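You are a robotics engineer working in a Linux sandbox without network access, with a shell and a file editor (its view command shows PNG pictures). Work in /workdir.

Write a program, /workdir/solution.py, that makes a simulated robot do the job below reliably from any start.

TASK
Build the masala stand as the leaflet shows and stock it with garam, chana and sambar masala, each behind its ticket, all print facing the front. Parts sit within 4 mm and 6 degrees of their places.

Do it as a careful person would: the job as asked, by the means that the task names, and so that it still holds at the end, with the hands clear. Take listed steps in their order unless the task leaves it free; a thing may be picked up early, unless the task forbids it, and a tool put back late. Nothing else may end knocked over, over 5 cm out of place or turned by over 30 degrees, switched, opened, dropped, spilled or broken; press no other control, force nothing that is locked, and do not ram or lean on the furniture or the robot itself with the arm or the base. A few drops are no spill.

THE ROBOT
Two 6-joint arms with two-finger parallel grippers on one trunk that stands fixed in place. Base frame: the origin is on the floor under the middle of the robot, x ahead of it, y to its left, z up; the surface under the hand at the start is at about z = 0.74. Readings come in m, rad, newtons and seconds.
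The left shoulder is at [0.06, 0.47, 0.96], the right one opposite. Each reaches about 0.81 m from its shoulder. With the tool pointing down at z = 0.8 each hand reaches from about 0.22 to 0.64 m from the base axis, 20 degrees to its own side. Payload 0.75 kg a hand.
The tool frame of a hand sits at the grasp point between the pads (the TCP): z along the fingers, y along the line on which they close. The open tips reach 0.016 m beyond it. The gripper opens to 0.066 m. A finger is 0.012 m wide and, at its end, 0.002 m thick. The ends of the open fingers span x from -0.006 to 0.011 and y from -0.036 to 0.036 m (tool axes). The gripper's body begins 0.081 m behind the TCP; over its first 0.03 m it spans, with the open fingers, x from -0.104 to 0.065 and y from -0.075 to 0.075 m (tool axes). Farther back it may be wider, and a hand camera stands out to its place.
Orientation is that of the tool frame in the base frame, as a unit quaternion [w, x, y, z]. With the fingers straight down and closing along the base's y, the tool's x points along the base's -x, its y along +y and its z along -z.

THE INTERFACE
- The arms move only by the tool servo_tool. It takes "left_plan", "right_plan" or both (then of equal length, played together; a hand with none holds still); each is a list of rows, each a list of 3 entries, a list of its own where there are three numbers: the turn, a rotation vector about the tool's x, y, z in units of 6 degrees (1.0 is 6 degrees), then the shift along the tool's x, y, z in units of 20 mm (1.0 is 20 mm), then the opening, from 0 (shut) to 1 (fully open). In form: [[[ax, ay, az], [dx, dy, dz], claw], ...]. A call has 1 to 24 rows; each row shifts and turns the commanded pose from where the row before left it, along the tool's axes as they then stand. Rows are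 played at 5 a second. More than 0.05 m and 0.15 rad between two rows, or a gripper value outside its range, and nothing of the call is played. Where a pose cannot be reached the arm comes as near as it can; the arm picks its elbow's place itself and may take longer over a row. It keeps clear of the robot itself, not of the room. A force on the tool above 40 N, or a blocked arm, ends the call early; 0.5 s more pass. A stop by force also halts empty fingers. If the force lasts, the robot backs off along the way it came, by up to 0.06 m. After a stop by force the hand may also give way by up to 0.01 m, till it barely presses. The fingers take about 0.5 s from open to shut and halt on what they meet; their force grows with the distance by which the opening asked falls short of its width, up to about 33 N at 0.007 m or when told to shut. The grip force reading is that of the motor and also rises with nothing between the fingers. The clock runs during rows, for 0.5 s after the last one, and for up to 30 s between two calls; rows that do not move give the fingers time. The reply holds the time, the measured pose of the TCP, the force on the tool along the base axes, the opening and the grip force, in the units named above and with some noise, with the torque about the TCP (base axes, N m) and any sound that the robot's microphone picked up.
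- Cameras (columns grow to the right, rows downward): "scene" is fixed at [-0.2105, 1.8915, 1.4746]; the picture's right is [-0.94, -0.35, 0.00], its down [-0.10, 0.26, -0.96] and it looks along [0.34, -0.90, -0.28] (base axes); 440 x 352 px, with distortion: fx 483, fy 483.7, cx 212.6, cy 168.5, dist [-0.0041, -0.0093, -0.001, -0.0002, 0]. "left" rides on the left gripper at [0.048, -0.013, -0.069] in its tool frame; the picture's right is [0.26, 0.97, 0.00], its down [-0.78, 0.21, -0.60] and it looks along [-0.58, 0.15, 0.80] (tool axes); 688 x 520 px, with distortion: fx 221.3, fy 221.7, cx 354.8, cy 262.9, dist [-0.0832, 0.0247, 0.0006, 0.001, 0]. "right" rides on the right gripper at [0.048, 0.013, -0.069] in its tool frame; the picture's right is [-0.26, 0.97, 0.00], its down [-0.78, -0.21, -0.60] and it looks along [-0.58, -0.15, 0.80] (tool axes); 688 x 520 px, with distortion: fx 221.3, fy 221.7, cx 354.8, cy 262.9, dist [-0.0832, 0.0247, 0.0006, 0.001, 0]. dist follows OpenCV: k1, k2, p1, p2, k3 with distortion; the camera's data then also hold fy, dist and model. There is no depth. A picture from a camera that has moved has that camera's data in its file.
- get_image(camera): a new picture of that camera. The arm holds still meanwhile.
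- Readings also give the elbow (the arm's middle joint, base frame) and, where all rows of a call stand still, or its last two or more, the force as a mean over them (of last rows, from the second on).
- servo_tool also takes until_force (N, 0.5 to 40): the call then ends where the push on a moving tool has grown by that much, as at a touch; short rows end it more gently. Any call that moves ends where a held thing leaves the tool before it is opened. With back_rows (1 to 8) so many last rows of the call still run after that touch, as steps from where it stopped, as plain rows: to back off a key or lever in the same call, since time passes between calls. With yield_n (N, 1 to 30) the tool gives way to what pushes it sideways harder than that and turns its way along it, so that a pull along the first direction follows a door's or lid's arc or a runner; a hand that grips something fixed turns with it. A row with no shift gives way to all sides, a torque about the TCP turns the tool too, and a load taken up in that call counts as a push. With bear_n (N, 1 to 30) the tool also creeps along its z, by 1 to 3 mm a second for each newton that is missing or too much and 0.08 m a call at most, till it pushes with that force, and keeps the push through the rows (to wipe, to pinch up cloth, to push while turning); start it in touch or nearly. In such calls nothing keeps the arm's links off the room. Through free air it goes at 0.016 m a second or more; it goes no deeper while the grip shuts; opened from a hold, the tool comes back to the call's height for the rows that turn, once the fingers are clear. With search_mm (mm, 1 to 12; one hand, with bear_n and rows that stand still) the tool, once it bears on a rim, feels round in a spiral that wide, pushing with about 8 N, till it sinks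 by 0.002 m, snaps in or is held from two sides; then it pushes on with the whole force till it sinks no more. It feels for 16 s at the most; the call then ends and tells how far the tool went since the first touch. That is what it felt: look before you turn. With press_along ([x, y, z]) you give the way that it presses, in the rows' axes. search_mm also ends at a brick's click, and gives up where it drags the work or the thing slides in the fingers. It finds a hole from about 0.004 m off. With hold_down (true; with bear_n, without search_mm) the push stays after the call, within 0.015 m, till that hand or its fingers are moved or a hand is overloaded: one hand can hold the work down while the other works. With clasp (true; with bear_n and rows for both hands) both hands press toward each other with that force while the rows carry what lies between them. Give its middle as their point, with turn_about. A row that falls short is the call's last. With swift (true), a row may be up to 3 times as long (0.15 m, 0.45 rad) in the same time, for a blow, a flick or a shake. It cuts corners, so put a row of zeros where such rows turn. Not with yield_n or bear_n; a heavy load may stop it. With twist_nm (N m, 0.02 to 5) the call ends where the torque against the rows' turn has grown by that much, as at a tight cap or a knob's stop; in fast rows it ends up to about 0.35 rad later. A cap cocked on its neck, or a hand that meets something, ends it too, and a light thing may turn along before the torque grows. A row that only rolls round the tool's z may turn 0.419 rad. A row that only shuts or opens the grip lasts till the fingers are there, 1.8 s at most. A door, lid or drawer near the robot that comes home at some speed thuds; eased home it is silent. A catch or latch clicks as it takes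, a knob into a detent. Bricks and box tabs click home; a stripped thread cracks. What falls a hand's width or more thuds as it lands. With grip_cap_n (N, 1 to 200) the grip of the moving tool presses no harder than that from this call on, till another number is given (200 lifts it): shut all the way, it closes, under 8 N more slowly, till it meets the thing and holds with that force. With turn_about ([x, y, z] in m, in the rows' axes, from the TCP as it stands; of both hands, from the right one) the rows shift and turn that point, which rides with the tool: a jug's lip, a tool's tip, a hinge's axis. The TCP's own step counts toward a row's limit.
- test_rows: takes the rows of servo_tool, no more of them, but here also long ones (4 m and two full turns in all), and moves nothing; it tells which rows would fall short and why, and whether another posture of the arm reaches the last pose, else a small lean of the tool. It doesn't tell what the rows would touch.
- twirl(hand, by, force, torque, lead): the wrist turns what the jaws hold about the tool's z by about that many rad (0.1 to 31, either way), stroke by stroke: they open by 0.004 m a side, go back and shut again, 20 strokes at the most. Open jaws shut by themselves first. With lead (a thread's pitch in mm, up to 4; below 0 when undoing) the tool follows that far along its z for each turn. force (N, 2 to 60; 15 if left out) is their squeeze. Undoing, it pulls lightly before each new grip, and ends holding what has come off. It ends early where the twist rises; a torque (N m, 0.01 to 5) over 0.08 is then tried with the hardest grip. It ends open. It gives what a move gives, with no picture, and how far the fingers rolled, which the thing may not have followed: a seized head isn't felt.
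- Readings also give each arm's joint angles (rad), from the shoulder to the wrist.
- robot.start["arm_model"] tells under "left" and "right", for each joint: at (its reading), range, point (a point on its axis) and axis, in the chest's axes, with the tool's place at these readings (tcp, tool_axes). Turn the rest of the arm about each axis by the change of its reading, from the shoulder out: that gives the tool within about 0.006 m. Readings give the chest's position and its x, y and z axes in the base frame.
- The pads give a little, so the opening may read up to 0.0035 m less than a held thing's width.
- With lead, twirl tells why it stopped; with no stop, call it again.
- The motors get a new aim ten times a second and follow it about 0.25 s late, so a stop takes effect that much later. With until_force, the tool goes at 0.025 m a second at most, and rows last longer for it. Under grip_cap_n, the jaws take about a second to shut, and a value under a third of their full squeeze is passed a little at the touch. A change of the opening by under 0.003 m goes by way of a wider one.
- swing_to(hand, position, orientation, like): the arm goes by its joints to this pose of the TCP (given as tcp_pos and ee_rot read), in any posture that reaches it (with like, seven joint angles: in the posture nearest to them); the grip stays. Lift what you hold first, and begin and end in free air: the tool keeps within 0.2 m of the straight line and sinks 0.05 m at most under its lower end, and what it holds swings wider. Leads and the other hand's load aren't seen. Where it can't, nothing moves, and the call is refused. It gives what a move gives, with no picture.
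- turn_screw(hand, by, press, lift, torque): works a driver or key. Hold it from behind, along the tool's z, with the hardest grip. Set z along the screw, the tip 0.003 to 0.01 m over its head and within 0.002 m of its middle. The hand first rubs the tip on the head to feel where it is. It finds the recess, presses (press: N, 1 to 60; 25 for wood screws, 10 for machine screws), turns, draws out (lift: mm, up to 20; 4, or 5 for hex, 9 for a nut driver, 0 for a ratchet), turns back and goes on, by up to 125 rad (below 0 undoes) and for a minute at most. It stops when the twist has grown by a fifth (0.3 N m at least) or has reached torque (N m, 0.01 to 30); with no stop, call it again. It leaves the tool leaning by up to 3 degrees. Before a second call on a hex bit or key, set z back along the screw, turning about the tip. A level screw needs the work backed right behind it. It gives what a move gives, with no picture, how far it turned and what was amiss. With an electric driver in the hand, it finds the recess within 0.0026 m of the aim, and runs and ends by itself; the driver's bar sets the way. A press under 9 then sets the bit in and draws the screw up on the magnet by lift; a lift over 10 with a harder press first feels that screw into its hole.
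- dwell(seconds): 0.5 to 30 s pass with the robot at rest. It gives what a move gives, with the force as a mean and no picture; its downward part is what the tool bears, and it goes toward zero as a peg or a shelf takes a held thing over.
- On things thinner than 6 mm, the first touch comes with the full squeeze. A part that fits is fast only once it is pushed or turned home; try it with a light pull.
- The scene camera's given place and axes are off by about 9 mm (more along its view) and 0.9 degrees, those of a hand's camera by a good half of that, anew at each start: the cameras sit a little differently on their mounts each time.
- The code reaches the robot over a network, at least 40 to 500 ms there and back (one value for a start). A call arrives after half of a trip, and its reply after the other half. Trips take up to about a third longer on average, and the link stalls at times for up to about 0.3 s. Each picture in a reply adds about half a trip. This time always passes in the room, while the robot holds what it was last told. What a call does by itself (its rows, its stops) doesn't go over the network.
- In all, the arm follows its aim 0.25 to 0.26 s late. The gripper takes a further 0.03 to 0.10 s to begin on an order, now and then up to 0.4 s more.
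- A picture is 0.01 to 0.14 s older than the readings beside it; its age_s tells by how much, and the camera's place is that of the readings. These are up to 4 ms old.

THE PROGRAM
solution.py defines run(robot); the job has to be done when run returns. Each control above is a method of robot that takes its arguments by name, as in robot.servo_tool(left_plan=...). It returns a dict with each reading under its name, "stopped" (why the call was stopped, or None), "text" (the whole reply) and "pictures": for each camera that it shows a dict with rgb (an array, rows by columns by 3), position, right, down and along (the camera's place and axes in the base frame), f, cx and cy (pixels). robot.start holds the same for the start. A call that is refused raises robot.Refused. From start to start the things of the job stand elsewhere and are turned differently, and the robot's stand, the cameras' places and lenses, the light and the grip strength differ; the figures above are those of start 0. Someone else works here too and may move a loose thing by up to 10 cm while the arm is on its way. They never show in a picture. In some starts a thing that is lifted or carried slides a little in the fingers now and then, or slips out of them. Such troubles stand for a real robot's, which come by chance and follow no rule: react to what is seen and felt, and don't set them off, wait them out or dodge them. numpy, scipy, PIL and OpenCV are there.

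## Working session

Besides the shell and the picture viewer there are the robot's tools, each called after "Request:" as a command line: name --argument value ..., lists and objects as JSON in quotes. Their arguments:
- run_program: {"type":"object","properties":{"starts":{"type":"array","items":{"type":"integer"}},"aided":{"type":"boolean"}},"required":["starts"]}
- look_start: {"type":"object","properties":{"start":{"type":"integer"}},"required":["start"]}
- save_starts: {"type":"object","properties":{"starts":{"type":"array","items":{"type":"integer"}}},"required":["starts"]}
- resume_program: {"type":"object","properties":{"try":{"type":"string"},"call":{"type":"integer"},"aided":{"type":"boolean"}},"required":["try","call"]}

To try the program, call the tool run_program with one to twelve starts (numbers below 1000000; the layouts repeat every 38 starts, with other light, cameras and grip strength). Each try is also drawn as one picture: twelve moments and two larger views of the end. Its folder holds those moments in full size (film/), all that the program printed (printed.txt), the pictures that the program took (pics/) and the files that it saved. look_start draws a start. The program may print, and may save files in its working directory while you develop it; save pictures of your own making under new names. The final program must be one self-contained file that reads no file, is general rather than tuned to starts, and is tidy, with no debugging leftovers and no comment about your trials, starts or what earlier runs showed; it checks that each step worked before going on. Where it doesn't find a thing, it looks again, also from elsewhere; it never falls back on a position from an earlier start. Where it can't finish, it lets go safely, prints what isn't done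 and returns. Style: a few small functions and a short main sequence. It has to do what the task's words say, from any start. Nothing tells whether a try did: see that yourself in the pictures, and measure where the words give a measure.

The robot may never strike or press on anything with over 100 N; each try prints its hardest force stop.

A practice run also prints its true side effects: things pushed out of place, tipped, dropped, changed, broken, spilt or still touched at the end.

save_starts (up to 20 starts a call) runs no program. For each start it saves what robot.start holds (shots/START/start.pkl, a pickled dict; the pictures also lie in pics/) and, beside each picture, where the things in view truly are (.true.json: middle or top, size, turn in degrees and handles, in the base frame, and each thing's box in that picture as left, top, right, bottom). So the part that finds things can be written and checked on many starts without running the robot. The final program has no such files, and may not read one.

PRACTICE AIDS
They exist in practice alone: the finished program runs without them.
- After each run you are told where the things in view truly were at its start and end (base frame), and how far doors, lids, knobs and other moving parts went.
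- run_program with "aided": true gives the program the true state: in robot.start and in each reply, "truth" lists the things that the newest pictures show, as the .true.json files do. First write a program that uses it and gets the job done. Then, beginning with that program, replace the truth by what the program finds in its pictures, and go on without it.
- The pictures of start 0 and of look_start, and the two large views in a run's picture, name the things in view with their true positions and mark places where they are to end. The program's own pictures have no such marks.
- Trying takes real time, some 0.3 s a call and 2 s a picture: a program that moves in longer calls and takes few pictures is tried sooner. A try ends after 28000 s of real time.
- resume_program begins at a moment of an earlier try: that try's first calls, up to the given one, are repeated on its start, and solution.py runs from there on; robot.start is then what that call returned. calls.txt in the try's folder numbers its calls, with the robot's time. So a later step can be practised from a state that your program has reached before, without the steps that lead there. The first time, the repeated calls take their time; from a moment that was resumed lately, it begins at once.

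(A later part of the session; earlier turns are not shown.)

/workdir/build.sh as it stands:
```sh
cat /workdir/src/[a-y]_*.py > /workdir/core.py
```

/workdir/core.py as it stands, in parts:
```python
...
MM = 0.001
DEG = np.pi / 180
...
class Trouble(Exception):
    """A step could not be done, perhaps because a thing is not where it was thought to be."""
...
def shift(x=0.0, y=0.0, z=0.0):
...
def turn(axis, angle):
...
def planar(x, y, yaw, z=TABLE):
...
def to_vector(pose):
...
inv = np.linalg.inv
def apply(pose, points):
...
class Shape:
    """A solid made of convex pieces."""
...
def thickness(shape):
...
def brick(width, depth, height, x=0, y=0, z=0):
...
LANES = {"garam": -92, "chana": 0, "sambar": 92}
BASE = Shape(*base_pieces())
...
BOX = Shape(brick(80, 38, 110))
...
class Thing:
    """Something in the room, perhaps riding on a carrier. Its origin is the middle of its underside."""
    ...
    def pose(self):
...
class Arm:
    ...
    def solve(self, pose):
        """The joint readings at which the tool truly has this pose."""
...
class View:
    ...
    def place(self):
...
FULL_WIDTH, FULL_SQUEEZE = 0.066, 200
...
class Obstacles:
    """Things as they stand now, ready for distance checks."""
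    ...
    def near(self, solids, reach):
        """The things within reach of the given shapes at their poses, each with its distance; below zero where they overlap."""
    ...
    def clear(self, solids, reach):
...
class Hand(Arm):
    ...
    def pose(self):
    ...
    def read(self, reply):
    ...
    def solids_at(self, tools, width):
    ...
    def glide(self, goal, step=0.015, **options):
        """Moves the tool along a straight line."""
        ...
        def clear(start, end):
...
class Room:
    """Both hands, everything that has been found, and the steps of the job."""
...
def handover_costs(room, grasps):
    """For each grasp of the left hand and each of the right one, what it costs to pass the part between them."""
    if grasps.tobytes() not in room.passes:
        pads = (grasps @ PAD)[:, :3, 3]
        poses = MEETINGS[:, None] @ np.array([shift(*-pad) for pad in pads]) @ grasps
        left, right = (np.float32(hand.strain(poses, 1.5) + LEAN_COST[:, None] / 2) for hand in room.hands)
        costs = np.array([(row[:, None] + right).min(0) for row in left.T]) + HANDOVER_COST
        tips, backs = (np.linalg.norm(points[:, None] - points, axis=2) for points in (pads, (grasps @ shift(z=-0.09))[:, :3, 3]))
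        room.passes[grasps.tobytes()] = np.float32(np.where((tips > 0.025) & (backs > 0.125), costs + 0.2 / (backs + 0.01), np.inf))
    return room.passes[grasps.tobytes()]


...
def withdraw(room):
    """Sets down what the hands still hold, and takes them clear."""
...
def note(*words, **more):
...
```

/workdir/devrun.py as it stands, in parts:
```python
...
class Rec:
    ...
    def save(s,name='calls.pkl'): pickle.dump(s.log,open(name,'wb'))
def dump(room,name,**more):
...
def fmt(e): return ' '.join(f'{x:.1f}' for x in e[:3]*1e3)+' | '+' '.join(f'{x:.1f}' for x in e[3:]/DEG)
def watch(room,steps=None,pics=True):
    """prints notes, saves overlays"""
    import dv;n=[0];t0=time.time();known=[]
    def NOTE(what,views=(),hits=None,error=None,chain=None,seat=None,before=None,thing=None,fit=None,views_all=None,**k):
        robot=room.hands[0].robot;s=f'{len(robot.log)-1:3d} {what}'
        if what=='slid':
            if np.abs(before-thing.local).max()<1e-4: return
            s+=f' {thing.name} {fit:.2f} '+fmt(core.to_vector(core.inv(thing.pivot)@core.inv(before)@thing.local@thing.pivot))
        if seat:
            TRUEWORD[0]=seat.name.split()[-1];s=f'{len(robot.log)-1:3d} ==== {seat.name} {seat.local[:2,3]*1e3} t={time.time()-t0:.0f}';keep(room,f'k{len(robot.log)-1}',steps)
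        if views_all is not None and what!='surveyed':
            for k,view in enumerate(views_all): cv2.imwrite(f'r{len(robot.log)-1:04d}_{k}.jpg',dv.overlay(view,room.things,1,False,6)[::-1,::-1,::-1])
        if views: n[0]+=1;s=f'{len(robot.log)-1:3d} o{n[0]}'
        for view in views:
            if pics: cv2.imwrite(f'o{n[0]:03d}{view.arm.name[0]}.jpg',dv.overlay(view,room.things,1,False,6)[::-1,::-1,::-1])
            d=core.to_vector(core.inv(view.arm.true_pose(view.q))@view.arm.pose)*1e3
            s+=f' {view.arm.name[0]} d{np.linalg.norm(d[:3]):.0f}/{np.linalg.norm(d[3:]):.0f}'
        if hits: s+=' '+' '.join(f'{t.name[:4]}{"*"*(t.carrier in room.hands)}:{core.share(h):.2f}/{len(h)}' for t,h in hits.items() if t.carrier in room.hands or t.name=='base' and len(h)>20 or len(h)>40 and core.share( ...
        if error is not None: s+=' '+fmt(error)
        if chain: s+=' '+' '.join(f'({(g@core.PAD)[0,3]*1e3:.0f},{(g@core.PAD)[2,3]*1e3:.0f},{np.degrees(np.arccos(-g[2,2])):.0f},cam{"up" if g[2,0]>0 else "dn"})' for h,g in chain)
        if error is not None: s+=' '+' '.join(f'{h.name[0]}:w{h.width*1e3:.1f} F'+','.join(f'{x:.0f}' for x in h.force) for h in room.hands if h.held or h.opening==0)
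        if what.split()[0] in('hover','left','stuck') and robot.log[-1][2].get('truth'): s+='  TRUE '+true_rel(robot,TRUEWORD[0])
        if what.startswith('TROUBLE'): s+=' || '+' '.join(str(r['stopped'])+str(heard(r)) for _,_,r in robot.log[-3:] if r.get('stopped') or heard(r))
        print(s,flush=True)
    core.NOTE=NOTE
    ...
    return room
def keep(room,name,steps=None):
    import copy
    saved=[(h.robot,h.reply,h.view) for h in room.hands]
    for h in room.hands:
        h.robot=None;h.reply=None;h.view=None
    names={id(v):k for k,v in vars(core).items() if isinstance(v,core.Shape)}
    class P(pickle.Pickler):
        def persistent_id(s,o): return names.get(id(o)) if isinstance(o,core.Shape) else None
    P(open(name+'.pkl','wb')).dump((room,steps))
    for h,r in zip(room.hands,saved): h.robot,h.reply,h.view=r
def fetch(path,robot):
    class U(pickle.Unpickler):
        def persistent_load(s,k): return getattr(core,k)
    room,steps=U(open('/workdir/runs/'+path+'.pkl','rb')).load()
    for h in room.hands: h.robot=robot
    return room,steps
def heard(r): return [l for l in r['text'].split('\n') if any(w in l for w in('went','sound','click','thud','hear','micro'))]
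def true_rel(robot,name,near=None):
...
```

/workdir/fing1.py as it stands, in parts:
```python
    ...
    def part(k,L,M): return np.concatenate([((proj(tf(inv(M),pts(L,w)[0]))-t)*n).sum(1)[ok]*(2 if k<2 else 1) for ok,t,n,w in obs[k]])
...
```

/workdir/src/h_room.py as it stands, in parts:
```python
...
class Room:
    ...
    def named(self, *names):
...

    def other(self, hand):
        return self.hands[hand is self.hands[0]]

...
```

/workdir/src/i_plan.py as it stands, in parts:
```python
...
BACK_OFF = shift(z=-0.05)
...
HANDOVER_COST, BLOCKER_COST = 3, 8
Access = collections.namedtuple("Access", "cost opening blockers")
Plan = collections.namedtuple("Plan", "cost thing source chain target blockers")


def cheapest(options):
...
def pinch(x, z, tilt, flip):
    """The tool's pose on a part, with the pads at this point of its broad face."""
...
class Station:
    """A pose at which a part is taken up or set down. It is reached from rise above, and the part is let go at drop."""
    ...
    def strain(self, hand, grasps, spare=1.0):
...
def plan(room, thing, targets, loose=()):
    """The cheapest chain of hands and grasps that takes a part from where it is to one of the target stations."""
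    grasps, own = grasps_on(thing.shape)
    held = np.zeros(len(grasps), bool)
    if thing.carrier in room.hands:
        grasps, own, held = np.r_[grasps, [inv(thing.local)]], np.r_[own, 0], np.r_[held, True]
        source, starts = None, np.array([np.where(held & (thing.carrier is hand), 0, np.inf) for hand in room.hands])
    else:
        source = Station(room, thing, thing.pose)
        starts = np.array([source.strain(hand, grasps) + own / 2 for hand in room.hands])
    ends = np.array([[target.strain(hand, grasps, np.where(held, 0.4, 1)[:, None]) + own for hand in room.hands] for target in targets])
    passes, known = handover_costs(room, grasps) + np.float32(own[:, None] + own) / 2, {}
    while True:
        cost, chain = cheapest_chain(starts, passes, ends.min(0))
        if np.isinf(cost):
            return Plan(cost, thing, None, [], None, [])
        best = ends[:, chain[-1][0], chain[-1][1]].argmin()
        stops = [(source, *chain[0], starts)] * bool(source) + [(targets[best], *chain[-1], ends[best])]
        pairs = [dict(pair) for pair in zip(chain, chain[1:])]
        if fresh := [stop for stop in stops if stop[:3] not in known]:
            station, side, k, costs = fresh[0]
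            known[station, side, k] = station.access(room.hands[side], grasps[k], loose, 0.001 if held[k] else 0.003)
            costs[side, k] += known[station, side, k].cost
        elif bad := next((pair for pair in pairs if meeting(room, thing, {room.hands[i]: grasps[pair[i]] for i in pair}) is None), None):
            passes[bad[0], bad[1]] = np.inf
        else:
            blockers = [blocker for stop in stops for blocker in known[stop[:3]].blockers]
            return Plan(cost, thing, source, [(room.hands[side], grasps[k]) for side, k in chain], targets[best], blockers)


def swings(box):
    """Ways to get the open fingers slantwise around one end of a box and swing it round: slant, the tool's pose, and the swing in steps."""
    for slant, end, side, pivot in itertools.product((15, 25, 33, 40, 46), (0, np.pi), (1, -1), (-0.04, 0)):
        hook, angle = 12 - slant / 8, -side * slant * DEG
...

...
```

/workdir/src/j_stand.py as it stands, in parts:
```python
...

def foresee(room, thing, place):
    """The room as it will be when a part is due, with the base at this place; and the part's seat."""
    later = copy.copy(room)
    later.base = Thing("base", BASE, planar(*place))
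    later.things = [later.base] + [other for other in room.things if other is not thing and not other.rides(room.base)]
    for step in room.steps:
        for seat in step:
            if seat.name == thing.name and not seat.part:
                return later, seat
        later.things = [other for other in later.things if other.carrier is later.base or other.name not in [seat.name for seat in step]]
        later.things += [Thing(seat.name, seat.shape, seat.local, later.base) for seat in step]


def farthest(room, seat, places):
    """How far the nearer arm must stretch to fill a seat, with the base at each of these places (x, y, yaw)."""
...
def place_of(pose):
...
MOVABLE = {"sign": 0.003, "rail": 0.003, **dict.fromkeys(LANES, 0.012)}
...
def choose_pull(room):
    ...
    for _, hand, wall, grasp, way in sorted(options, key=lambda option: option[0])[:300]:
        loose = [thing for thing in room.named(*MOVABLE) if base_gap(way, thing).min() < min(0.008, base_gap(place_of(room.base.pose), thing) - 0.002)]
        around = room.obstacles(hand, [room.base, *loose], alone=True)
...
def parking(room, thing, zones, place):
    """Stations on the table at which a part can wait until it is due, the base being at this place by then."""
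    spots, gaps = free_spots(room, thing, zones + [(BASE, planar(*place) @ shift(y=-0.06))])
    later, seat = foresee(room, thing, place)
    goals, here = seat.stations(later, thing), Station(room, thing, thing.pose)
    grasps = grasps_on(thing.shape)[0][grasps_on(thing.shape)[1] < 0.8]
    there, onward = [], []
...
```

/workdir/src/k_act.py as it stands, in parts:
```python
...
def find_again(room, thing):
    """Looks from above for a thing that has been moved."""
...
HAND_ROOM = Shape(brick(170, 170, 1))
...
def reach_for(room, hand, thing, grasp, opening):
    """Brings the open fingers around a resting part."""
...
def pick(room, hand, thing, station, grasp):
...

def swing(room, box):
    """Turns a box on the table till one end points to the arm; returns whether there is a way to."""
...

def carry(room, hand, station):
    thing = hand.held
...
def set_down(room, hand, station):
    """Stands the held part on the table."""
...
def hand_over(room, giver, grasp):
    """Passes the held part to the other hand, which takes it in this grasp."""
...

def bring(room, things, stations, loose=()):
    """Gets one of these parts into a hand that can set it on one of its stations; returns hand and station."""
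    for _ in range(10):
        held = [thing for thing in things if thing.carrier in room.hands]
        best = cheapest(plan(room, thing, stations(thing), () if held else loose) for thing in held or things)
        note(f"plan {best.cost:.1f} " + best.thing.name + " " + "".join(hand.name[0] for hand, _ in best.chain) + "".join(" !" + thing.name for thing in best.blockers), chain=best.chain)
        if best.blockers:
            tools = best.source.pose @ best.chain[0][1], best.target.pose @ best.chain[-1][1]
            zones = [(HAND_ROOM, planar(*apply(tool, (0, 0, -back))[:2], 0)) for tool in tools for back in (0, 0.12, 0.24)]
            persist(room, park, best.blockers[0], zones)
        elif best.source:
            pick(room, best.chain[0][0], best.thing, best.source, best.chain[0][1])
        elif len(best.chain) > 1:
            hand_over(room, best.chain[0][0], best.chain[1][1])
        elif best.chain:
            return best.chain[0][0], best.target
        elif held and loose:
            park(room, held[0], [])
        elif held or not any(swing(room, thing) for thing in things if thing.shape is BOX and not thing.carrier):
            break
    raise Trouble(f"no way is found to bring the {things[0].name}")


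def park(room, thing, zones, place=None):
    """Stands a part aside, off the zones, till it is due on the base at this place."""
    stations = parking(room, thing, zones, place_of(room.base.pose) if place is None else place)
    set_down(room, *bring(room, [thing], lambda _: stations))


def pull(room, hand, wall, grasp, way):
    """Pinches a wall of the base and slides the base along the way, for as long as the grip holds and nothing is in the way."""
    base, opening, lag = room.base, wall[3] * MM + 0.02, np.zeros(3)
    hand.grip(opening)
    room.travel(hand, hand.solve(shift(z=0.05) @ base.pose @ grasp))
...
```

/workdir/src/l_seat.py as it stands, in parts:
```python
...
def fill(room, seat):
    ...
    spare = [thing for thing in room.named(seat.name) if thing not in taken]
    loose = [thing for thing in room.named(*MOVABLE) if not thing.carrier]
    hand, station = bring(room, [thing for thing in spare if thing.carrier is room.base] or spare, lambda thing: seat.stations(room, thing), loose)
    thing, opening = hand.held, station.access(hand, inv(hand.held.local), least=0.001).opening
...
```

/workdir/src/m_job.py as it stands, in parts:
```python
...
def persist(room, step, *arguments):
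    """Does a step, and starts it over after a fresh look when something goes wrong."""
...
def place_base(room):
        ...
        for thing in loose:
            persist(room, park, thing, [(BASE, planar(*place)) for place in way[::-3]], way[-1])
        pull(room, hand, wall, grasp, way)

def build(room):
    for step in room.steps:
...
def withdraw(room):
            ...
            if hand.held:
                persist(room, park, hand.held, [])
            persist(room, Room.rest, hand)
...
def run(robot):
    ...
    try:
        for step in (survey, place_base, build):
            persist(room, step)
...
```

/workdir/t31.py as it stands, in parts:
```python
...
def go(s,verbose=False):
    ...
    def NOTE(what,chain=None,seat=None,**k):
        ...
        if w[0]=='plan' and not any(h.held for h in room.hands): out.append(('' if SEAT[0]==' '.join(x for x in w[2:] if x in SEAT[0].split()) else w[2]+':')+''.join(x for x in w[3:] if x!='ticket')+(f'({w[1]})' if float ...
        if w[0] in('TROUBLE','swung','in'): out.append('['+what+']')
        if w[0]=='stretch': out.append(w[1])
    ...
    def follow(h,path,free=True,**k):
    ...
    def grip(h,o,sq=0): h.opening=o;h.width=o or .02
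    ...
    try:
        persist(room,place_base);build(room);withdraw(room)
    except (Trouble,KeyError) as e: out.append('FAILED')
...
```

View /workdir/v/a.png

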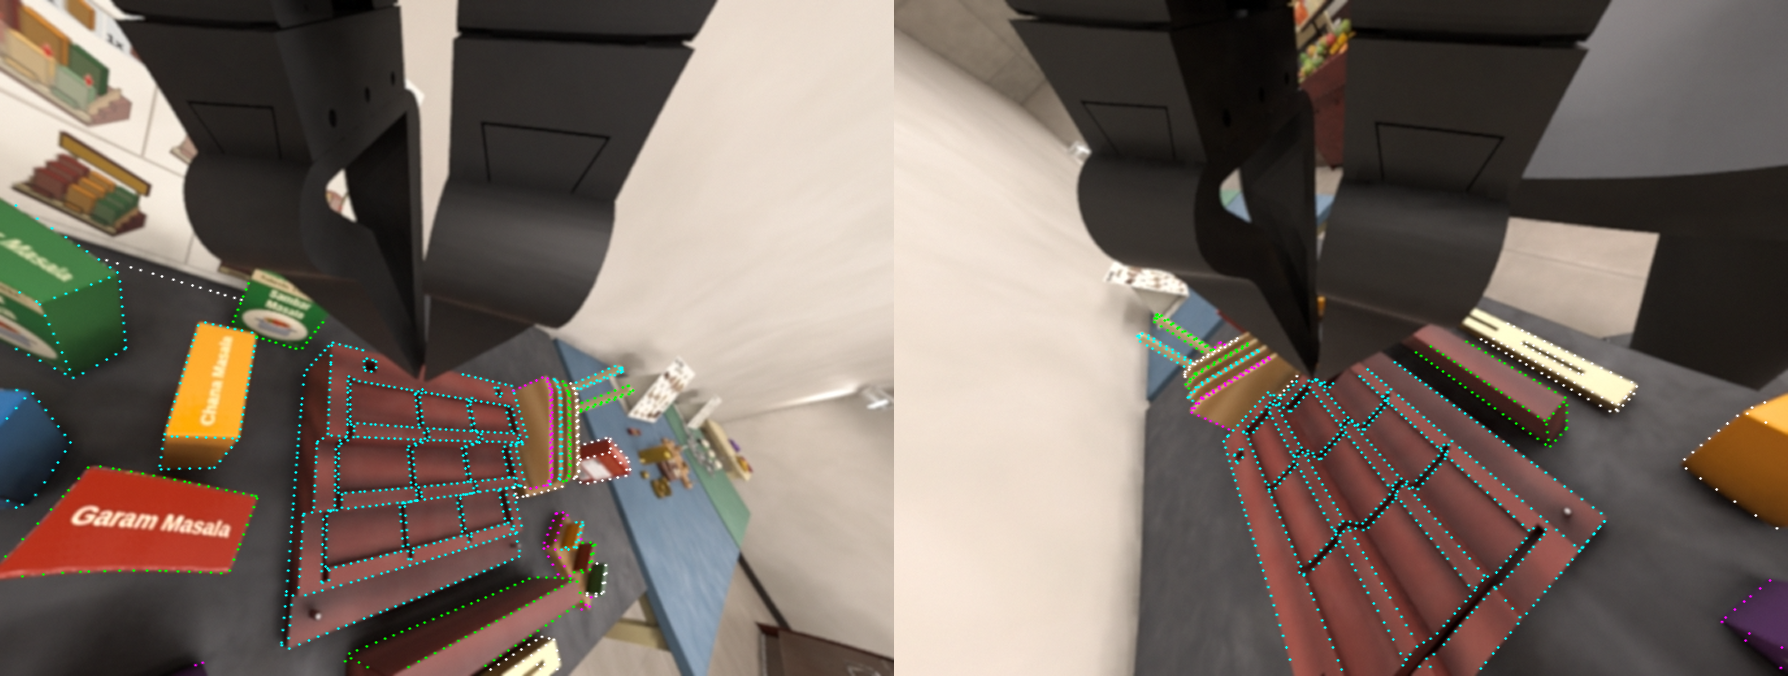

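```bash
cd /workdir && python - <<'EOF'
def sub(path, old, new, count=1):
    s=open(path).read()
    assert s.count(old)>=1, (path, old)
    open(path,'w').write(s.replace(old,new) if count==0 else s.replace(old,new,count))
p='src/i_plan.py'
s=open(p).read()
a=s.index('def swings(')
s=s[:a]+'''def swings():
    """Ways to get the open fingers slantwise around one end of a box and swing it round or draw it in: cost, grasp, and the box's way."""
    for slant, end, side in itertools.product((15, 25, 33, 40, 46), (0, np.pi), (1, -1)):
        hook, angle = 12 - slant / 8, -side * slant * DEG
        span = thickness(BOX) / np.cos(angle) + hook * MM * abs(np.tan(angle))
        corner = turn(2, end) @ shift(BOX.high[0], side * BOX.high[1]) @ turn(2, angle) @ shift(y=-side * span / 2)
        for cost, pivot, degrees, draw in ((0, -0.04, max(slant, 28), 0.02), (0.5, -0.04, max(slant, 28), 0), (1, 0, max(slant, 28), 0), (2, -0.04, 15, 0.06)):
            middle = turn(2, end) @ shift(pivot)
            way = [shift(*corner[:3, 0] * draw * part) @ middle @ turn(2, -side * degrees * DEG * part) @ inv(middle) for part in np.linspace(0, 1, 5)]
            for z, tilt, flip in itertools.product((55, 75, 95), (40, 50, 60, 70, 80), (0, 1)):
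                yield cost + slant / 8 + z / 100, corner @ pinch(6 - hook, z, -tilt, flip), np.array(way)


def plan_swing(room, box, loose=()):
    """The best swing for a box that stands too far off for a square grasp."""
    options, best = [], Swing(np.inf, box, None, None, None, [], [])
    for (cost, grasp, way), hand in itertools.product(swings(), room.hands):
        tools = box.pose @ np.array([grasp @ BACK_OFF, *(way @ grasp), way[-1] @ grasp @ BACK_OFF])
        options.append(Swing(cost + hand.strain(tools, 0.3).max(), box, hand, grasp, way, tools, []))
    around = Obstacles(room.fixtures + [other for other in room.things if other is not box])
    for option in sorted(options, key=lambda option: option.cost):
        if option.cost < best.cost and Obstacles([box]).clear(option.hand.solids_at(option.tools[:2], FULL_WIDTH), 0.001):
            solids = option.hand.solids_at(option.tools, FULL_WIDTH) + [(BOX, shift(z=0.01) @ pose) for pose in box.pose @ option.way[1:]]
            blockers = list(dict(around.near(solids, 0.003)))
            if all(thing in loose for thing in blockers):
                best = cheapest([best, option._replace(cost=option.cost + BLOCKER_COST * len(blockers), blockers=blockers)])
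    return best


'''
s=s.replace('''Plan = collections.namedtuple("Plan", "cost thing source chain target blockers")
''','''Plan = collections.namedtuple("Plan", "cost thing source chain target tools blockers")
Swing = collections.namedtuple("Swing", "cost thing hand grasp way tools blockers")
''')
s=s.replace("return Plan(cost, thing, None, [], None, [])","return Plan(cost, thing, None, [], None, [], [])")
s=s.replace('''            blockers = [blocker for stop in stops for blocker in known[stop[:3]].blockers]
            return Plan(cost, thing, source, [(room.hands[side], grasps[k]) for side, k in chain], targets[best], blockers)''','''            return Plan(cost, thing, source, [(room.hands[side], grasps[k]) for side, k in chain], targets[best],
                        [station.pose @ grasps[k] for station, _, k, _ in stops], sum((known[stop[:3]].blockers for stop in stops), []))''')
open(p,'w').write(s)

p='src/k_act.py'
s=open(p).read()
a=s.index('def swing(');b=s.index('def carry(')
s=s[:a]+'''def swing(room, box, hand, grasp, way):
    """Pinches one end of a box lightly, and slides it round on the table."""
    reach_for(room, hand, box, grasp, FULL_WIDTH)
    hand.grip(0, 10)
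    note("hooked", error=to_vector(inv(box.pose @ grasp) @ hand.pose))
    hand.follow(hand.solve(inv(hand.drift) @ box.pose @ way[1:] @ grasp), free=False)
    note("swung", error=to_vector(inv(box.pose @ way[-1] @ grasp) @ hand.pose))
    box.local = box.pose @ way[-1]
    hand.grip(FULL_WIDTH)
    hand.glide(hand.pose @ BACK_OFF)
    find_again(room, box)


'''+s[b:]
a=s.index('def bring(');b=s.index('def pull(')
s=s[:a]+'''def bring(room, things, stations, loose=()):
    """Gets one of these parts into a hand that can set it on one of its stations, moving loose parts if need be; returns hand and station."""
    for _ in range(12):
        held = [thing for thing in things if thing.carrier in room.hands]
        best = cheapest(plan(room, thing, stations(thing), () if held else loose) for thing in held or things)
        note(f"plan {best.cost:.1f} " + best.thing.name + " " + "".join(hand.name[0] for hand, _ in best.chain) + "".join(" !" + thing.name for thing in best.blockers), chain=best.chain)
        if not best.chain and not held:
            best = cheapest([best] + [plan_swing(room, thing, loose) for thing in things if thing.shape is BOX and not thing.carrier])
        if best.blockers:
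            zones = [(HAND_ROOM, planar(*apply(tool, (0, 0, -back))[:2], 0)) for tool in best.tools for back in (0, 0.12, 0.24)]
            persist(room, park, best.blockers[0], zones)
        elif isinstance(best, Swing):
            swing(room, best.thing, best.hand, best.grasp, best.way)
        elif best.source:
            pick(room, best.chain[0][0], best.thing, best.source, best.chain[0][1])
        elif len(best.chain) > 1:
            hand_over(room, best.chain[0][0], best.chain[1][1])
        elif best.chain:
            return best.chain[0][0], best.target
        elif held and loose:
            park(room, held[0])
        else:
            break
    raise Trouble(f"no way is found to bring the {things[0].name}")


def park(room, thing, zones=(), loose=(), place=None):
    """Stands a part aside, off the zones, till it is due on the base at this place."""
    stations = functools.cache(lambda _: parking(room, thing, list(zones), place_of(room.base.pose) if place is None else place))
    set_down(room, *bring(room, [thing], lambda _: stations(tuple(other.pose.tobytes() for other in loose)), loose))


'''+s[b:]
open(p,'w').write(s)

p='src/j_stand.py'
s=open(p).read()
a=s.index('def foresee(');b=s.index('def farthest(')
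s=s[:a]+'''def foresee(room, thing, place):
    """The room as it will be when the last part of this kind is due, with the base at this place; and the stations for that part."""
    seats = [seat for step in room.steps for seat in step]
    *earlier, last = seats[:max(k for k, seat in enumerate(seats) if seat.name == thing.name) + 1]
    earlier += [seat for step in room.steps if last in step for seat in step if seat is not last]
    later = copy.copy(room)
    later.base = Thing("base", BASE, planar(*place))
    later.things = [other for other in room.things if other.name not in [seat.name for seat in [last, *earlier]] and other is not room.base]
    later.things += [later.base] + [Thing(seat.name, seat.shape, seat.local, later.base) for seat in set(earlier)]
    return later, last.stations(later, thing)


'''+s[b:]
s=s.replace('''    later, seat = foresee(room, thing, place)
    goals, here = seat.stations(later, thing), Station(room, thing, thing.pose)
''','''    (later, goals), here = foresee(room, thing, place), Station(room, thing, thing.pose)
''')
open(p,'w').write(s)

p='src/m_job.py'
sub(p,"for place in way[::-3]], way[-1])","for place in way[::-3]], (), way[-1])")
sub(p,"persist(room, park, hand.held, [])","persist(room, park, hand.held)")
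sub(p,'''def build(room):''','''def gather(room):
    """Stands nearer those boxes that could not be fetched past the stocked stand."""
    for box in room.named(*LANES):
        later, goals = foresee(room, box, place_of(room.base.pose))
        if not plan(later, box, goals).chain and not plan_swing(later, box).hand:
            note("gather")
            persist(room, park, box, (), room.loose())


def build(room):''')
sub(p,"(survey, place_base, build)","(survey, place_base, gather, build)")
sub('src/l_seat.py','''    loose = [thing for thing in room.named(*MOVABLE) if not thing.carrier]
''','')
sub('src/l_seat.py',"seat.stations(room, thing), loose)","seat.stations(room, thing), room.loose())")
sub('src/h_room.py','''    def other(self, hand):''','''    def loose(self):
        """The parts that stand on the table by themselves, and so can be stood aside."""
        return [thing for thing in self.named(*MOVABLE) if not thing.carrier]

    def other(self, hand):''')
sub('src/j_stand.py',"loose = [thing for thing in room.named(*MOVABLE) if base_gap","loose = [thing for thing in room.loose() if base_gap")
sub('t31.py',"persist(room,place_base);build(room)","persist(room,place_base);gather(room);build(room)")
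sub('t31.py',"('TROUBLE','swung','in')","('TROUBLE','swung','in','gather')")
EOF
sh build.sh; export OMP_NUM_THREADS=1; (timeout 570 python t31.py stop 36 2 5 9 11 14 16 > o1.txt 2>&1 & (timeout 550 python t31.py stop 20 13 17 18 22 25 29 3) > o2.txt 2>&1; wait); cat o1.txt o2.txt | sed -E 's/ w[01]\.[0-9]+//g' | cut -c1-400 | head -60
```

```text
36 0.701 r r 0.577 l 0.567 [gather] (inf) l (inf) (inf) [swung] lr (inf) l (inf) [swung] l |D r r r r |R r |G r r r l l r l l r r l lr |P r r |S r 50s
2 0.685 l r l 0.555 |D r rl rl rl |R rl |S r r rl l l l l l l l (inf) [swung] lrl(12.2) rl |P r rl |S l 37s
5 0.734 l r 0.566 |D r r rl rl |R r |S r r r l l l l l rl lr lrl(12.9) (inf) [swung] l |P r rl |S l 29s
9 0.738 r l(27.8) r 0.548 |D rlr r r r |R l |G r r r r l l r l r lr (inf) [swung] lr lr |P r r |S r 81s
11 0.715 r r 0.582 0.574 l 0.565 |D r rl r rl |R rlrl(20.9) |C r r rl l r l l l l (inf) [swung] l l l |P r r |S r 45s
14 0.759 l r 0.554 |D rl rl r r |R r |S l r r l l l l l l l (inf) [swung] l rl |P rl r |S l 32s
16 0.703 r l 0.555 |D r r r r |R l |G r r r l l l l l l l r (inf) [swung] lr |P r r |S r 25s
20 0.815 r r 0.555 |D r r r r |R r |G r r r lr r l lr lr lr (inf) [swung] rlr(12.2) (inf) [swung] r (inf) [swung] lr |P r r |S r 42s
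13 0.675 l r 0.555 |D r r r rl |R r |C r r r l l l l l l l (inf) [swung] lrl(12.3) rl |P r rl |S l 29s
17 0.754 r l 0.581 |D rlr(13.0) rlr(12.8) rl r |R l |G rl!garam(16.1) garam:r rl rlrl(17.3) rl l l l r l l r (inf) [swung] lr l |P r r |S r 57s
18 0.718 r l 0.556 |D rlr r r r |R l |G r r r lr l l lr lr lr rlr (inf) [swung] lr lr |P r r |S r 32s
22 0.679 l r 0.556 |D r r rl rl |R r |S r r r!garam garam:r r l l l l l l l l l |P r rl |S l 28s
25 0.746 r r 0.562 |D rlr(12.6) r r r |R r |G r r r r l l lr lr lr rlr(12.8) lr (inf) [swung] lr |P r r |S r 34s
29 0.711 l r 0.552 |D r r r rl |R r |S r r r l l l l l r l l (inf) [swung] l |P r rl |S l 26s
3 0.687 r l 0.547 |D r r r r |R l |G r r r r lr l lr lr lr (inf) [swung] r lr lr |P r r |S r 37s
```

```bash
cd /workdir && python - <<'EOF'
def sub(path, old, new, count=1):
    s=open(path).read()
    assert s.count(old)>=1, (path, old)
    open(path,'w').write(s.replace(old,new) if count==0 else s.replace(old,new,count))
sub('src/k_act.py','''    stations = functools.cache(lambda _: parking(room, thing, list(zones), place_of(room.base.pose) if place is None else place))
    set_down(room, *bring(room, [thing], lambda _: stations(tuple(other.pose.tobytes() for other in loose)), loose))
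''','''    place = place_of(room.base.pose) if place is None else place
    set_down(room, *bring(room, [thing], lambda _: parking(room, thing, list(zones), place), loose))
''')
sub('src/k_act.py','''        elif held and loose:
            park(room, held[0])
''','''        elif held and loose:
            park(room, held[0])
''')
sub('devrun.py',"def watch(room,steps=None,pics=True):","def watch(room,pics=True):")
sub('devrun.py',"keep(room,f'k{len(robot.log)-1}',steps)","keep(room,f'k{len(robot.log)-1}')")
sub('devrun.py',"views_all=None,**k):","views_all=None,bias=None,**k):")
sub('devrun.py',"        if chain: s+=","        if bias is not None: s+=' b '+fmt(np.r_[bias,0,0,0]).split('|')[0]\n        if what=='surveyed' or what.startswith('stretch'): keep(room,f'k{len(robot.log)-1}')\n        if chain: s+=")
sub('devrun.py',"def keep(room,name,steps=None):\n    import copy\n","def keep(room,name):\n    passes,room.passes=room.passes,{}\n")
sub('devrun.py',".dump((room,steps))\n",".dump(room);room.passes=passes\n")
sub('devrun.py',"room,steps=U(open(","room=U(open(")
sub('devrun.py',"    return room,steps\n","    return room\n")
EOF
sh build.sh; cat > solution.py <<'EOF'
import sys,time; sys.path.insert(0,'/workdir')
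from core import *
from devrun import *
def run(robot):
    robot=Rec(robot);room=Room(robot);watch(room)
    try:
        persist(room,survey)
        persist(room,place_base)
        todo=[]
        for box in room.named(*LANES):
            later,goals=foresee(room,box,place_of(room.base.pose))
            if not plan(later,box,goals).chain or not Obstacles(room.named('other')).clear([(BOX,box.pose)],.02): todo.append(box)
        for box in todo[:3]:
            print('==== BOX',box.name,place_of(box.pose).round(3).tolist());keep(room,f'k{len(robot.log)-1}')
            try: persist(room,park,box,(),room.loose())
            except Trouble: pass
        box=min(room.named(*LANES),key=lambda t:t.pose[1,3])
        print('==== HANDOVER',box.name,place_of(box.pose).round(3).tolist());keep(room,f'k{len(robot.log)-1}')
        persist(room,park,box,[(Shape(brick(900,1100,1)),planar(.5,-.25,0))])
        withdraw(room)
        print('DONE')
    except Exception: traceback.print_exc(file=sys.stdout)
    robot.save()
    print(' '*2500)
EOF
```

```text
(no output)
```

Request:
run_program --starts '[40,74,51,58,39,68]' --aided true

```text
start 40: the program ran to its end; ended at 887 s after 330 calls; force stops 0; side effects: none; picture: runs/029_start40/film.png
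truly, at the start (base frame, m): stepped stand base middle [0.561, 0.142, 0.78], turned -91.0 degrees; lane divider middle [0.627, -0.068, 0.802], turned -90.0 degrees; lane divider middle [0.627, -0.104, 0.802], turned -90.0 degrees; lane divider middle [0.627, -0.14, 0.802], turned -90.0 degrees; lane divider middle [0.626, -0.176, 0.802], turned -90.0 degrees; header post middle [0.567, -0.262, 0.838], turned -98.0 degrees; header post middle [0.617, -0.269, 0.838], turned -98.0 degrees; header sign middle [0.401, 0.133, 0.775], turned -87.0 degrees; ticket rail middle [0.329, 0.102, 0.75], turned -87.0 degrees; price ticket middle [0.442, -0.104, 0.767], turned -85.0 degrees; price ticket middle [0.482, -0.1, 0.767], turned -85.0 degrees; price ticket middle [0.402, -0.107, 0.767], turned -85.0 degrees; organic chana masala box middle [0.359, 0.356, 0.795], turned -84.0 degrees; organic garam masala box middle [0.343, 0.443, 0.795], turned 169.0 degrees; organic sambar masala box middle [0.402, 0.53, 0.795], turned -80.0 degrees; organic garam masala box middle [0.48, 0.621, 0.795], turned 161.0 degrees
truly, at the end (base frame, m): stepped stand base middle [0.406, 0.178, 0.78], turned -95.0 degrees; lane divider middle [0.627, -0.068, 0.802], turned -90.0 degrees; lane divider middle [0.627, -0.104, 0.802], turned -90.0 degrees; lane divider middle [0.627, -0.14, 0.802], turned -90.0 degrees; lane divider middle [0.626, -0.176, 0.802], turned -90.0 degrees; header post middle [0.567, -0.262, 0.838], turned -98.0 degrees; header post middle [0.617, -0.269, 0.838], turned -98.0 degrees; header sign middle [0.487, 0.727, 0.775], turned -1.0 degrees; ticket rail middle [0.377, -0.291, 0.75], turned -76.0 degrees; price ticket middle [0.442, -0.105, 0.767], turned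 -84.0 degrees; price ticket middle [0.482, -0.101, 0.767], turned -84.0 degrees; price ticket middle [0.401, -0.1, 0.782], turned -83.0 degrees; organic chana masala box middle [0.66, 0.393, 0.795], turned -16.0 degrees; organic garam masala box middle [0.343, 0.443, 0.795], turned 169.0 degrees; organic sambar masala box middle [0.402, 0.53, 0.795], turned -80.0 degrees; organic garam masala box middle [0.48, 0.621, 0.795], turned 161.0 degrees

start 74: the program ran to its end; ended at 780 s after 294 calls; force stops 0; side effects: none; picture: runs/029_start74/film.png
truly, at the start (base frame, m): stepped stand base middle [0.559, -0.1, 0.78], turned -89.0 degrees; lane divider middle [0.61, -0.32, 0.802], turned -88.0 degrees; lane divider middle [0.612, -0.356, 0.802], turned -88.0 degrees; lane divider middle [0.613, -0.392, 0.802], turned -88.0 degrees; lane divider middle [0.615, -0.428, 0.802], turned -88.0 degrees; header post middle [0.677, -0.548, 0.838], turned -91.0 degrees; header post middle [0.727, -0.549, 0.838], turned -91.0 degrees; header sign middle [0.396, -0.15, 0.775], turned -91.0 degrees; ticket rail middle [0.335, -0.133, 0.75], turned -93.0 degrees; price ticket middle [0.408, -0.414, 0.767], turned -61.0 degrees; price ticket middle [0.443, -0.395, 0.767], turned -61.0 degrees; price ticket middle [0.373, -0.434, 0.767], turned -61.0 degrees; organic chana masala box middle [0.476, 0.348, 0.795], turned 7.0 degrees; organic garam masala box middle [0.342, 0.296, 0.795], turned 143.0 degrees; organic sambar masala box middle [0.433, 0.266, 0.795], turned -99.0 degrees; organic garam masala box middle [0.525, 0.159, 0.795], turned -103.0 degrees
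truly, at the end (base frame, m): stepped stand base middle [0.559, -0.1, 0.78], turned -89.0 degrees; lane divider middle [0.61, -0.32, 0.802], turned -88.0 degrees; lane divider middle [0.612, -0.356, 0.802], turned -88.0 degrees; lane divider middle [0.613, -0.392, 0.802], turned -88.0 degrees; lane divider middle [0.615, -0.428, 0.802], turned -88.0 degrees; header post middle [0.677, -0.548, 0.838], turned -91.0 degrees; header post middle [0.727, -0.549, 0.838], turned -91.0 degrees; header sign middle [0.424, -0.153, 0.767], turned -93.0 degrees; ticket rail middle [0.335, -0.133, 0.75], turned -93.0 degrees; price ticket middle [0.408, -0.414, 0.767], turned -61.0 degrees; price ticket middle [0.443, -0.395, 0.767], turned -61.0 degrees; price ticket middle [0.373, -0.434, 0.767], turned -61.0 degrees; organic chana masala box middle [0.476, 0.348, 0.795], turned 7.0 degrees; organic garam masala box middle [0.342, 0.296, 0.795], turned 143.0 degrees; organic sambar masala box middle [0.433, 0.266, 0.795], turned -99.0 degrees; organic garam masala box middle [0.525, 0.159, 0.795], turned -103.0 degrees

start 51: the program ran to its end; ended at 710 s after 300 calls; force stops 0; side effects: none; picture: runs/029_start51/film.png
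truly, at the start (base frame, m): stepped stand base middle [0.507, 0.022, 0.78], turned -88.0 degrees; lane divider middle [0.525, -0.179, 0.802], turned -91.0 degrees; lane divider middle [0.524, -0.215, 0.802], turned -91.0 degrees; lane divider middle [0.523, -0.251, 0.802], turned -91.0 degrees; lane divider middle [0.522, -0.287, 0.802], turned -91.0 degrees; header post middle [0.603, -0.375, 0.838], turned -87.0 degrees; header post middle [0.653, -0.372, 0.838], turned -87.0 degrees; header sign middle [0.348, 0.05, 0.775], turned -90.0 degrees; ticket rail middle [0.292, 0.023, 0.75], turned -89.0 degrees; price ticket middle [0.339, -0.242, 0.767], turned -88.0 degrees; price ticket middle [0.379, -0.241, 0.767], turned -88.0 degrees; price ticket middle [0.299, -0.244, 0.767], turned -88.0 degrees; organic chana masala box middle [0.3, 0.323, 0.795], turned 129.0 degrees; organic garam masala box middle [0.428, 0.559, 0.795], turned 60.0 degrees; organic sambar masala box middle [0.342, 0.451, 0.795], turned -77.0 degrees; organic garam masala box middle [0.453, 0.266, 0.795], turned -84.0 degrees
truly, at the end (base frame, m): stepped stand base middle [0.364, 0.039, 0.78], turned -85.0 degrees; lane divider middle [0.525, -0.179, 0.802], turned -91.0 degrees; lane divider middle [0.524, -0.215, 0.802], turned -91.0 degrees; lane divider middle [0.523, -0.251, 0.802], turned -91.0 degrees; lane divider middle [0.522, -0.287, 0.802], turned -91.0 degrees; header post middle [0.603, -0.375, 0.838], turned -87.0 degrees; header post middle [0.653, -0.372, 0.838], turned -87.0 degrees; header sign middle [0.543, 0.531, 0.775], turned 30.0 degrees; ticket rail middle [0.682, -0.516, 0.75], turned 180.0 degrees; price ticket middle [0.339, -0.242, 0.767], turned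 -88.0 degrees; price ticket middle [0.379, -0.241, 0.767], turned -88.0 degrees; price ticket middle [0.299, -0.244, 0.767], turned -88.0 degrees; organic chana masala box middle [0.302, 0.324, 0.795], turned 90.0 degrees; organic garam masala box middle [0.428, 0.559, 0.795], turned 60.0 degrees; organic sambar masala box middle [0.342, 0.451, 0.795], turned -77.0 degrees; organic garam masala box middle [0.453, 0.266, 0.795], turned -84.0 degrees

start 58: the program ran to its end; ended at 123 s after 106 calls; force stops 0; side effects: none; picture: runs/029_start58/film.png
truly, at the start (base frame, m): stepped stand base middle [0.722, -0.238, 0.78], turned -179.0 degrees; lane divider middle [0.572, -0.428, 0.802], turned -88.0 degrees; lane divider middle [0.573, -0.464, 0.802], turned -88.0 degrees; lane divider middle [0.574, -0.5, 0.802], turned -88.0 degrees; lane divider middle [0.575, -0.536, 0.802], turned -88.0 degrees; header post middle [0.508, -0.639, 0.838], turned -51.0 degrees; header post middle [0.547, -0.607, 0.838], turned -51.0 degrees; header sign middle [0.416, -0.165, 0.775], turned 65.0 degrees; ticket rail middle [0.305, -0.169, 0.75], turned 92.0 degrees; price ticket middle [0.377, -0.408, 0.767], turned -68.0 degrees; price ticket middle [0.414, -0.393, 0.767], turned -68.0 degrees; price ticket middle [0.34, -0.423, 0.767], turned -68.0 degrees; organic chana masala box middle [0.348, 0.096, 0.795], turned 50.0 degrees; organic garam masala box middle [0.358, 0.242, 0.795], turned -112.0 degrees; organic sambar masala box middle [0.507, 0.072, 0.795], turned 166.0 degrees; organic garam masala box middle [0.467, 0.165, 0.795], turned -169.0 degrees
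truly, at the end (base frame, m): stepped stand base middle [0.722, -0.238, 0.78], turned -179.0 degrees; lane divider middle [0.572, -0.428, 0.802], turned -88.0 degrees; lane divider middle [0.573, -0.464, 0.802], turned -88.0 degrees; lane divider middle [0.574, -0.5, 0.802], turned -88.0 degrees; lane divider middle [0.575, -0.536, 0.802], turned -88.0 degrees; header post middle [0.508, -0.639, 0.838], turned -51.0 degrees; header post middle [0.547, -0.607, 0.838], turned -51.0 degrees; header sign middle [0.416, -0.165, 0.775], turned 65.0 degrees; ticket rail middle [0.305, -0.169, 0.75], turned 92.0 degrees; price ticket middle [0.377, -0.408, 0.767], turned -68.0 degrees; price ticket middle [0.414, -0.393, 0.767], turned -68.0 degrees; price ticket middle [0.34, -0.423, 0.767], turned -68.0 degrees; organic chana masala box middle [0.348, 0.096, 0.795], turned 50.0 degrees; organic garam masala box middle [0.358, 0.242, 0.795], turned -112.0 degrees; organic sambar masala box middle [0.507, 0.072, 0.795], turned 166.0 degrees; organic garam masala box middle [0.467, 0.165, 0.795], turned -169.0 degrees

start 39: the program ran to its end; ended at 1122 s after 535 calls; force stops 0; side effects: none; picture: runs/029_start39/film.png
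truly, at the start (base frame, m): stepped stand base middle [0.584, 0.058, 0.78], turned -88.0 degrees; lane divider middle [0.681, -0.158, 0.802], turned -101.0 degrees; lane divider middle [0.674, -0.194, 0.802], turned -101.0 degrees; lane divider middle [0.667, -0.229, 0.802], turned -101.0 degrees; lane divider middle [0.661, -0.264, 0.802], turned -101.0 degrees; header post middle [0.484, -0.376, 0.838], turned -102.0 degrees; header post middle [0.533, -0.387, 0.838], turned -102.0 degrees; header sign middle [0.414, 0.001, 0.775], turned -93.0 degrees; ticket rail middle [0.322, 0.088, 0.75], turned -90.0 degrees; price ticket middle [0.391, -0.263, 0.767], turned -76.0 degrees; price ticket middle [0.429, -0.253, 0.767], turned -76.0 degrees; price ticket middle [0.352, -0.273, 0.767], turned -76.0 degrees; organic chana masala box middle [0.352, 0.328, 0.795], turned -88.0 degrees; organic garam masala box middle [0.328, 0.465, 0.795], turned -128.0 degrees; organic sambar masala box middle [0.426, 0.404, 0.795], turned -86.0 degrees; organic garam masala box middle [0.488, 0.296, 0.795], turned -78.0 degrees
truly, at the end (base frame, m): stepped stand base middle [0.393, 0.061, 0.78], turned -88.0 degrees; lane divider middle [0.674, -0.194, 0.802], turned -101.0 degrees; lane divider middle [0.667, -0.229, 0.802], turned -101.0 degrees; lane divider middle [0.661, -0.264, 0.802], turned -101.0 degrees; header post middle [0.484, -0.376, 0.838], turned -102.0 degrees; header post middle [0.533, -0.387, 0.838], turned -102.0 degrees; header sign middle [0.547, 0.589, 0.775], turned 0.0 degrees; ticket rail middle [0.618, -0.501, 0.75], turned -180.0 degrees; price ticket middle [0.391, -0.263, 0.767], turned -76.0 degrees; price ticket middle [0.429, -0.253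, 0.767], turned -76.0 degrees; price ticket middle [0.352, -0.273, 0.767], turned -76.0 degrees; organic chana masala box middle [0.352, 0.328, 0.795], turned -88.0 degrees; organic garam masala box middle [0.328, 0.465, 0.795], turned -128.0 degrees; organic sambar masala box middle [0.426, 0.404, 0.795], turned -86.0 degrees; organic garam masala box middle [0.625, 0.141, 0.795], turned -1.0 degrees; organic chana masala box middle [0.465, 0.517, 0.795], turned 180.0 degrees

start 68: the program ran to its end; ended at 592 s after 228 calls; force stops 0; side effects: none; picture: runs/029_start68/film.png
truly, at the start (base frame, m): stepped stand base middle [0.543, -0.049, 0.78], turned -90.0 degrees; lane divider middle [0.556, -0.276, 0.802], turned -99.0 degrees; lane divider middle [0.55, -0.312, 0.802], turned -99.0 degrees; lane divider middle [0.544, -0.347, 0.802], turned -99.0 degrees; lane divider middle [0.539, -0.383, 0.802], turned -99.0 degrees; header post middle [0.565, -0.507, 0.838], turned -62.0 degrees; header post middle [0.609, -0.483, 0.838], turned -62.0 degrees; header sign middle [0.383, -0.037, 0.775], turned -88.0 degrees; ticket rail middle [0.274, -0.025, 0.75], turned -88.0 degrees; price ticket middle [0.32, -0.272, 0.767], turned -82.0 degrees; price ticket middle [0.359, -0.267, 0.767], turned -82.0 degrees; price ticket middle [0.28, -0.278, 0.767], turned -82.0 degrees; organic chana masala box middle [0.299, 0.191, 0.795], turned 79.0 degrees; organic garam masala box middle [0.345, 0.285, 0.795], turned 175.0 degrees; organic sambar masala box middle [0.373, 0.402, 0.795], turned 1.0 degrees; organic garam masala box middle [0.433, 0.201, 0.795], turned -94.0 degrees
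truly, at the end (base frame, m): stepped stand base middle [0.375, -0.041, 0.78], turned -99.0 degrees; lane divider middle [0.556, -0.276, 0.802], turned -99.0 degrees; lane divider middle [0.55, -0.312, 0.802], turned -99.0 degrees; lane divider middle [0.544, -0.347, 0.802], turned -99.0 degrees; lane divider middle [0.539, -0.383, 0.802], turned -99.0 degrees; header post middle [0.565, -0.507, 0.838], turned -62.0 degrees; header post middle [0.609, -0.483, 0.838], turned -62.0 degrees; header sign middle [0.629, -0.61, 0.775], turned -179.0 degrees; ticket rail middle [0.447, 0.509, 0.75], turned 1.0 degrees; price ticket middle [0.32, -0.272, 0.767], turned -82.0 degrees; price ticket middle [0.359, -0.267, 0.767], turned -82.0 degrees; price ticket middle [0.28, -0.278, 0.767], turned -82.0 degrees; organic chana masala box middle [0.299, 0.191, 0.795], turned 79.0 degrees; organic garam masala box middle [0.345, 0.285, 0.795], turned 175.0 degrees; organic sambar masala box middle [0.373, 0.402, 0.795], turned 1.0 degrees; organic garam masala box middle [0.508, 0.434, 0.795], turned 16.0 degrees
```

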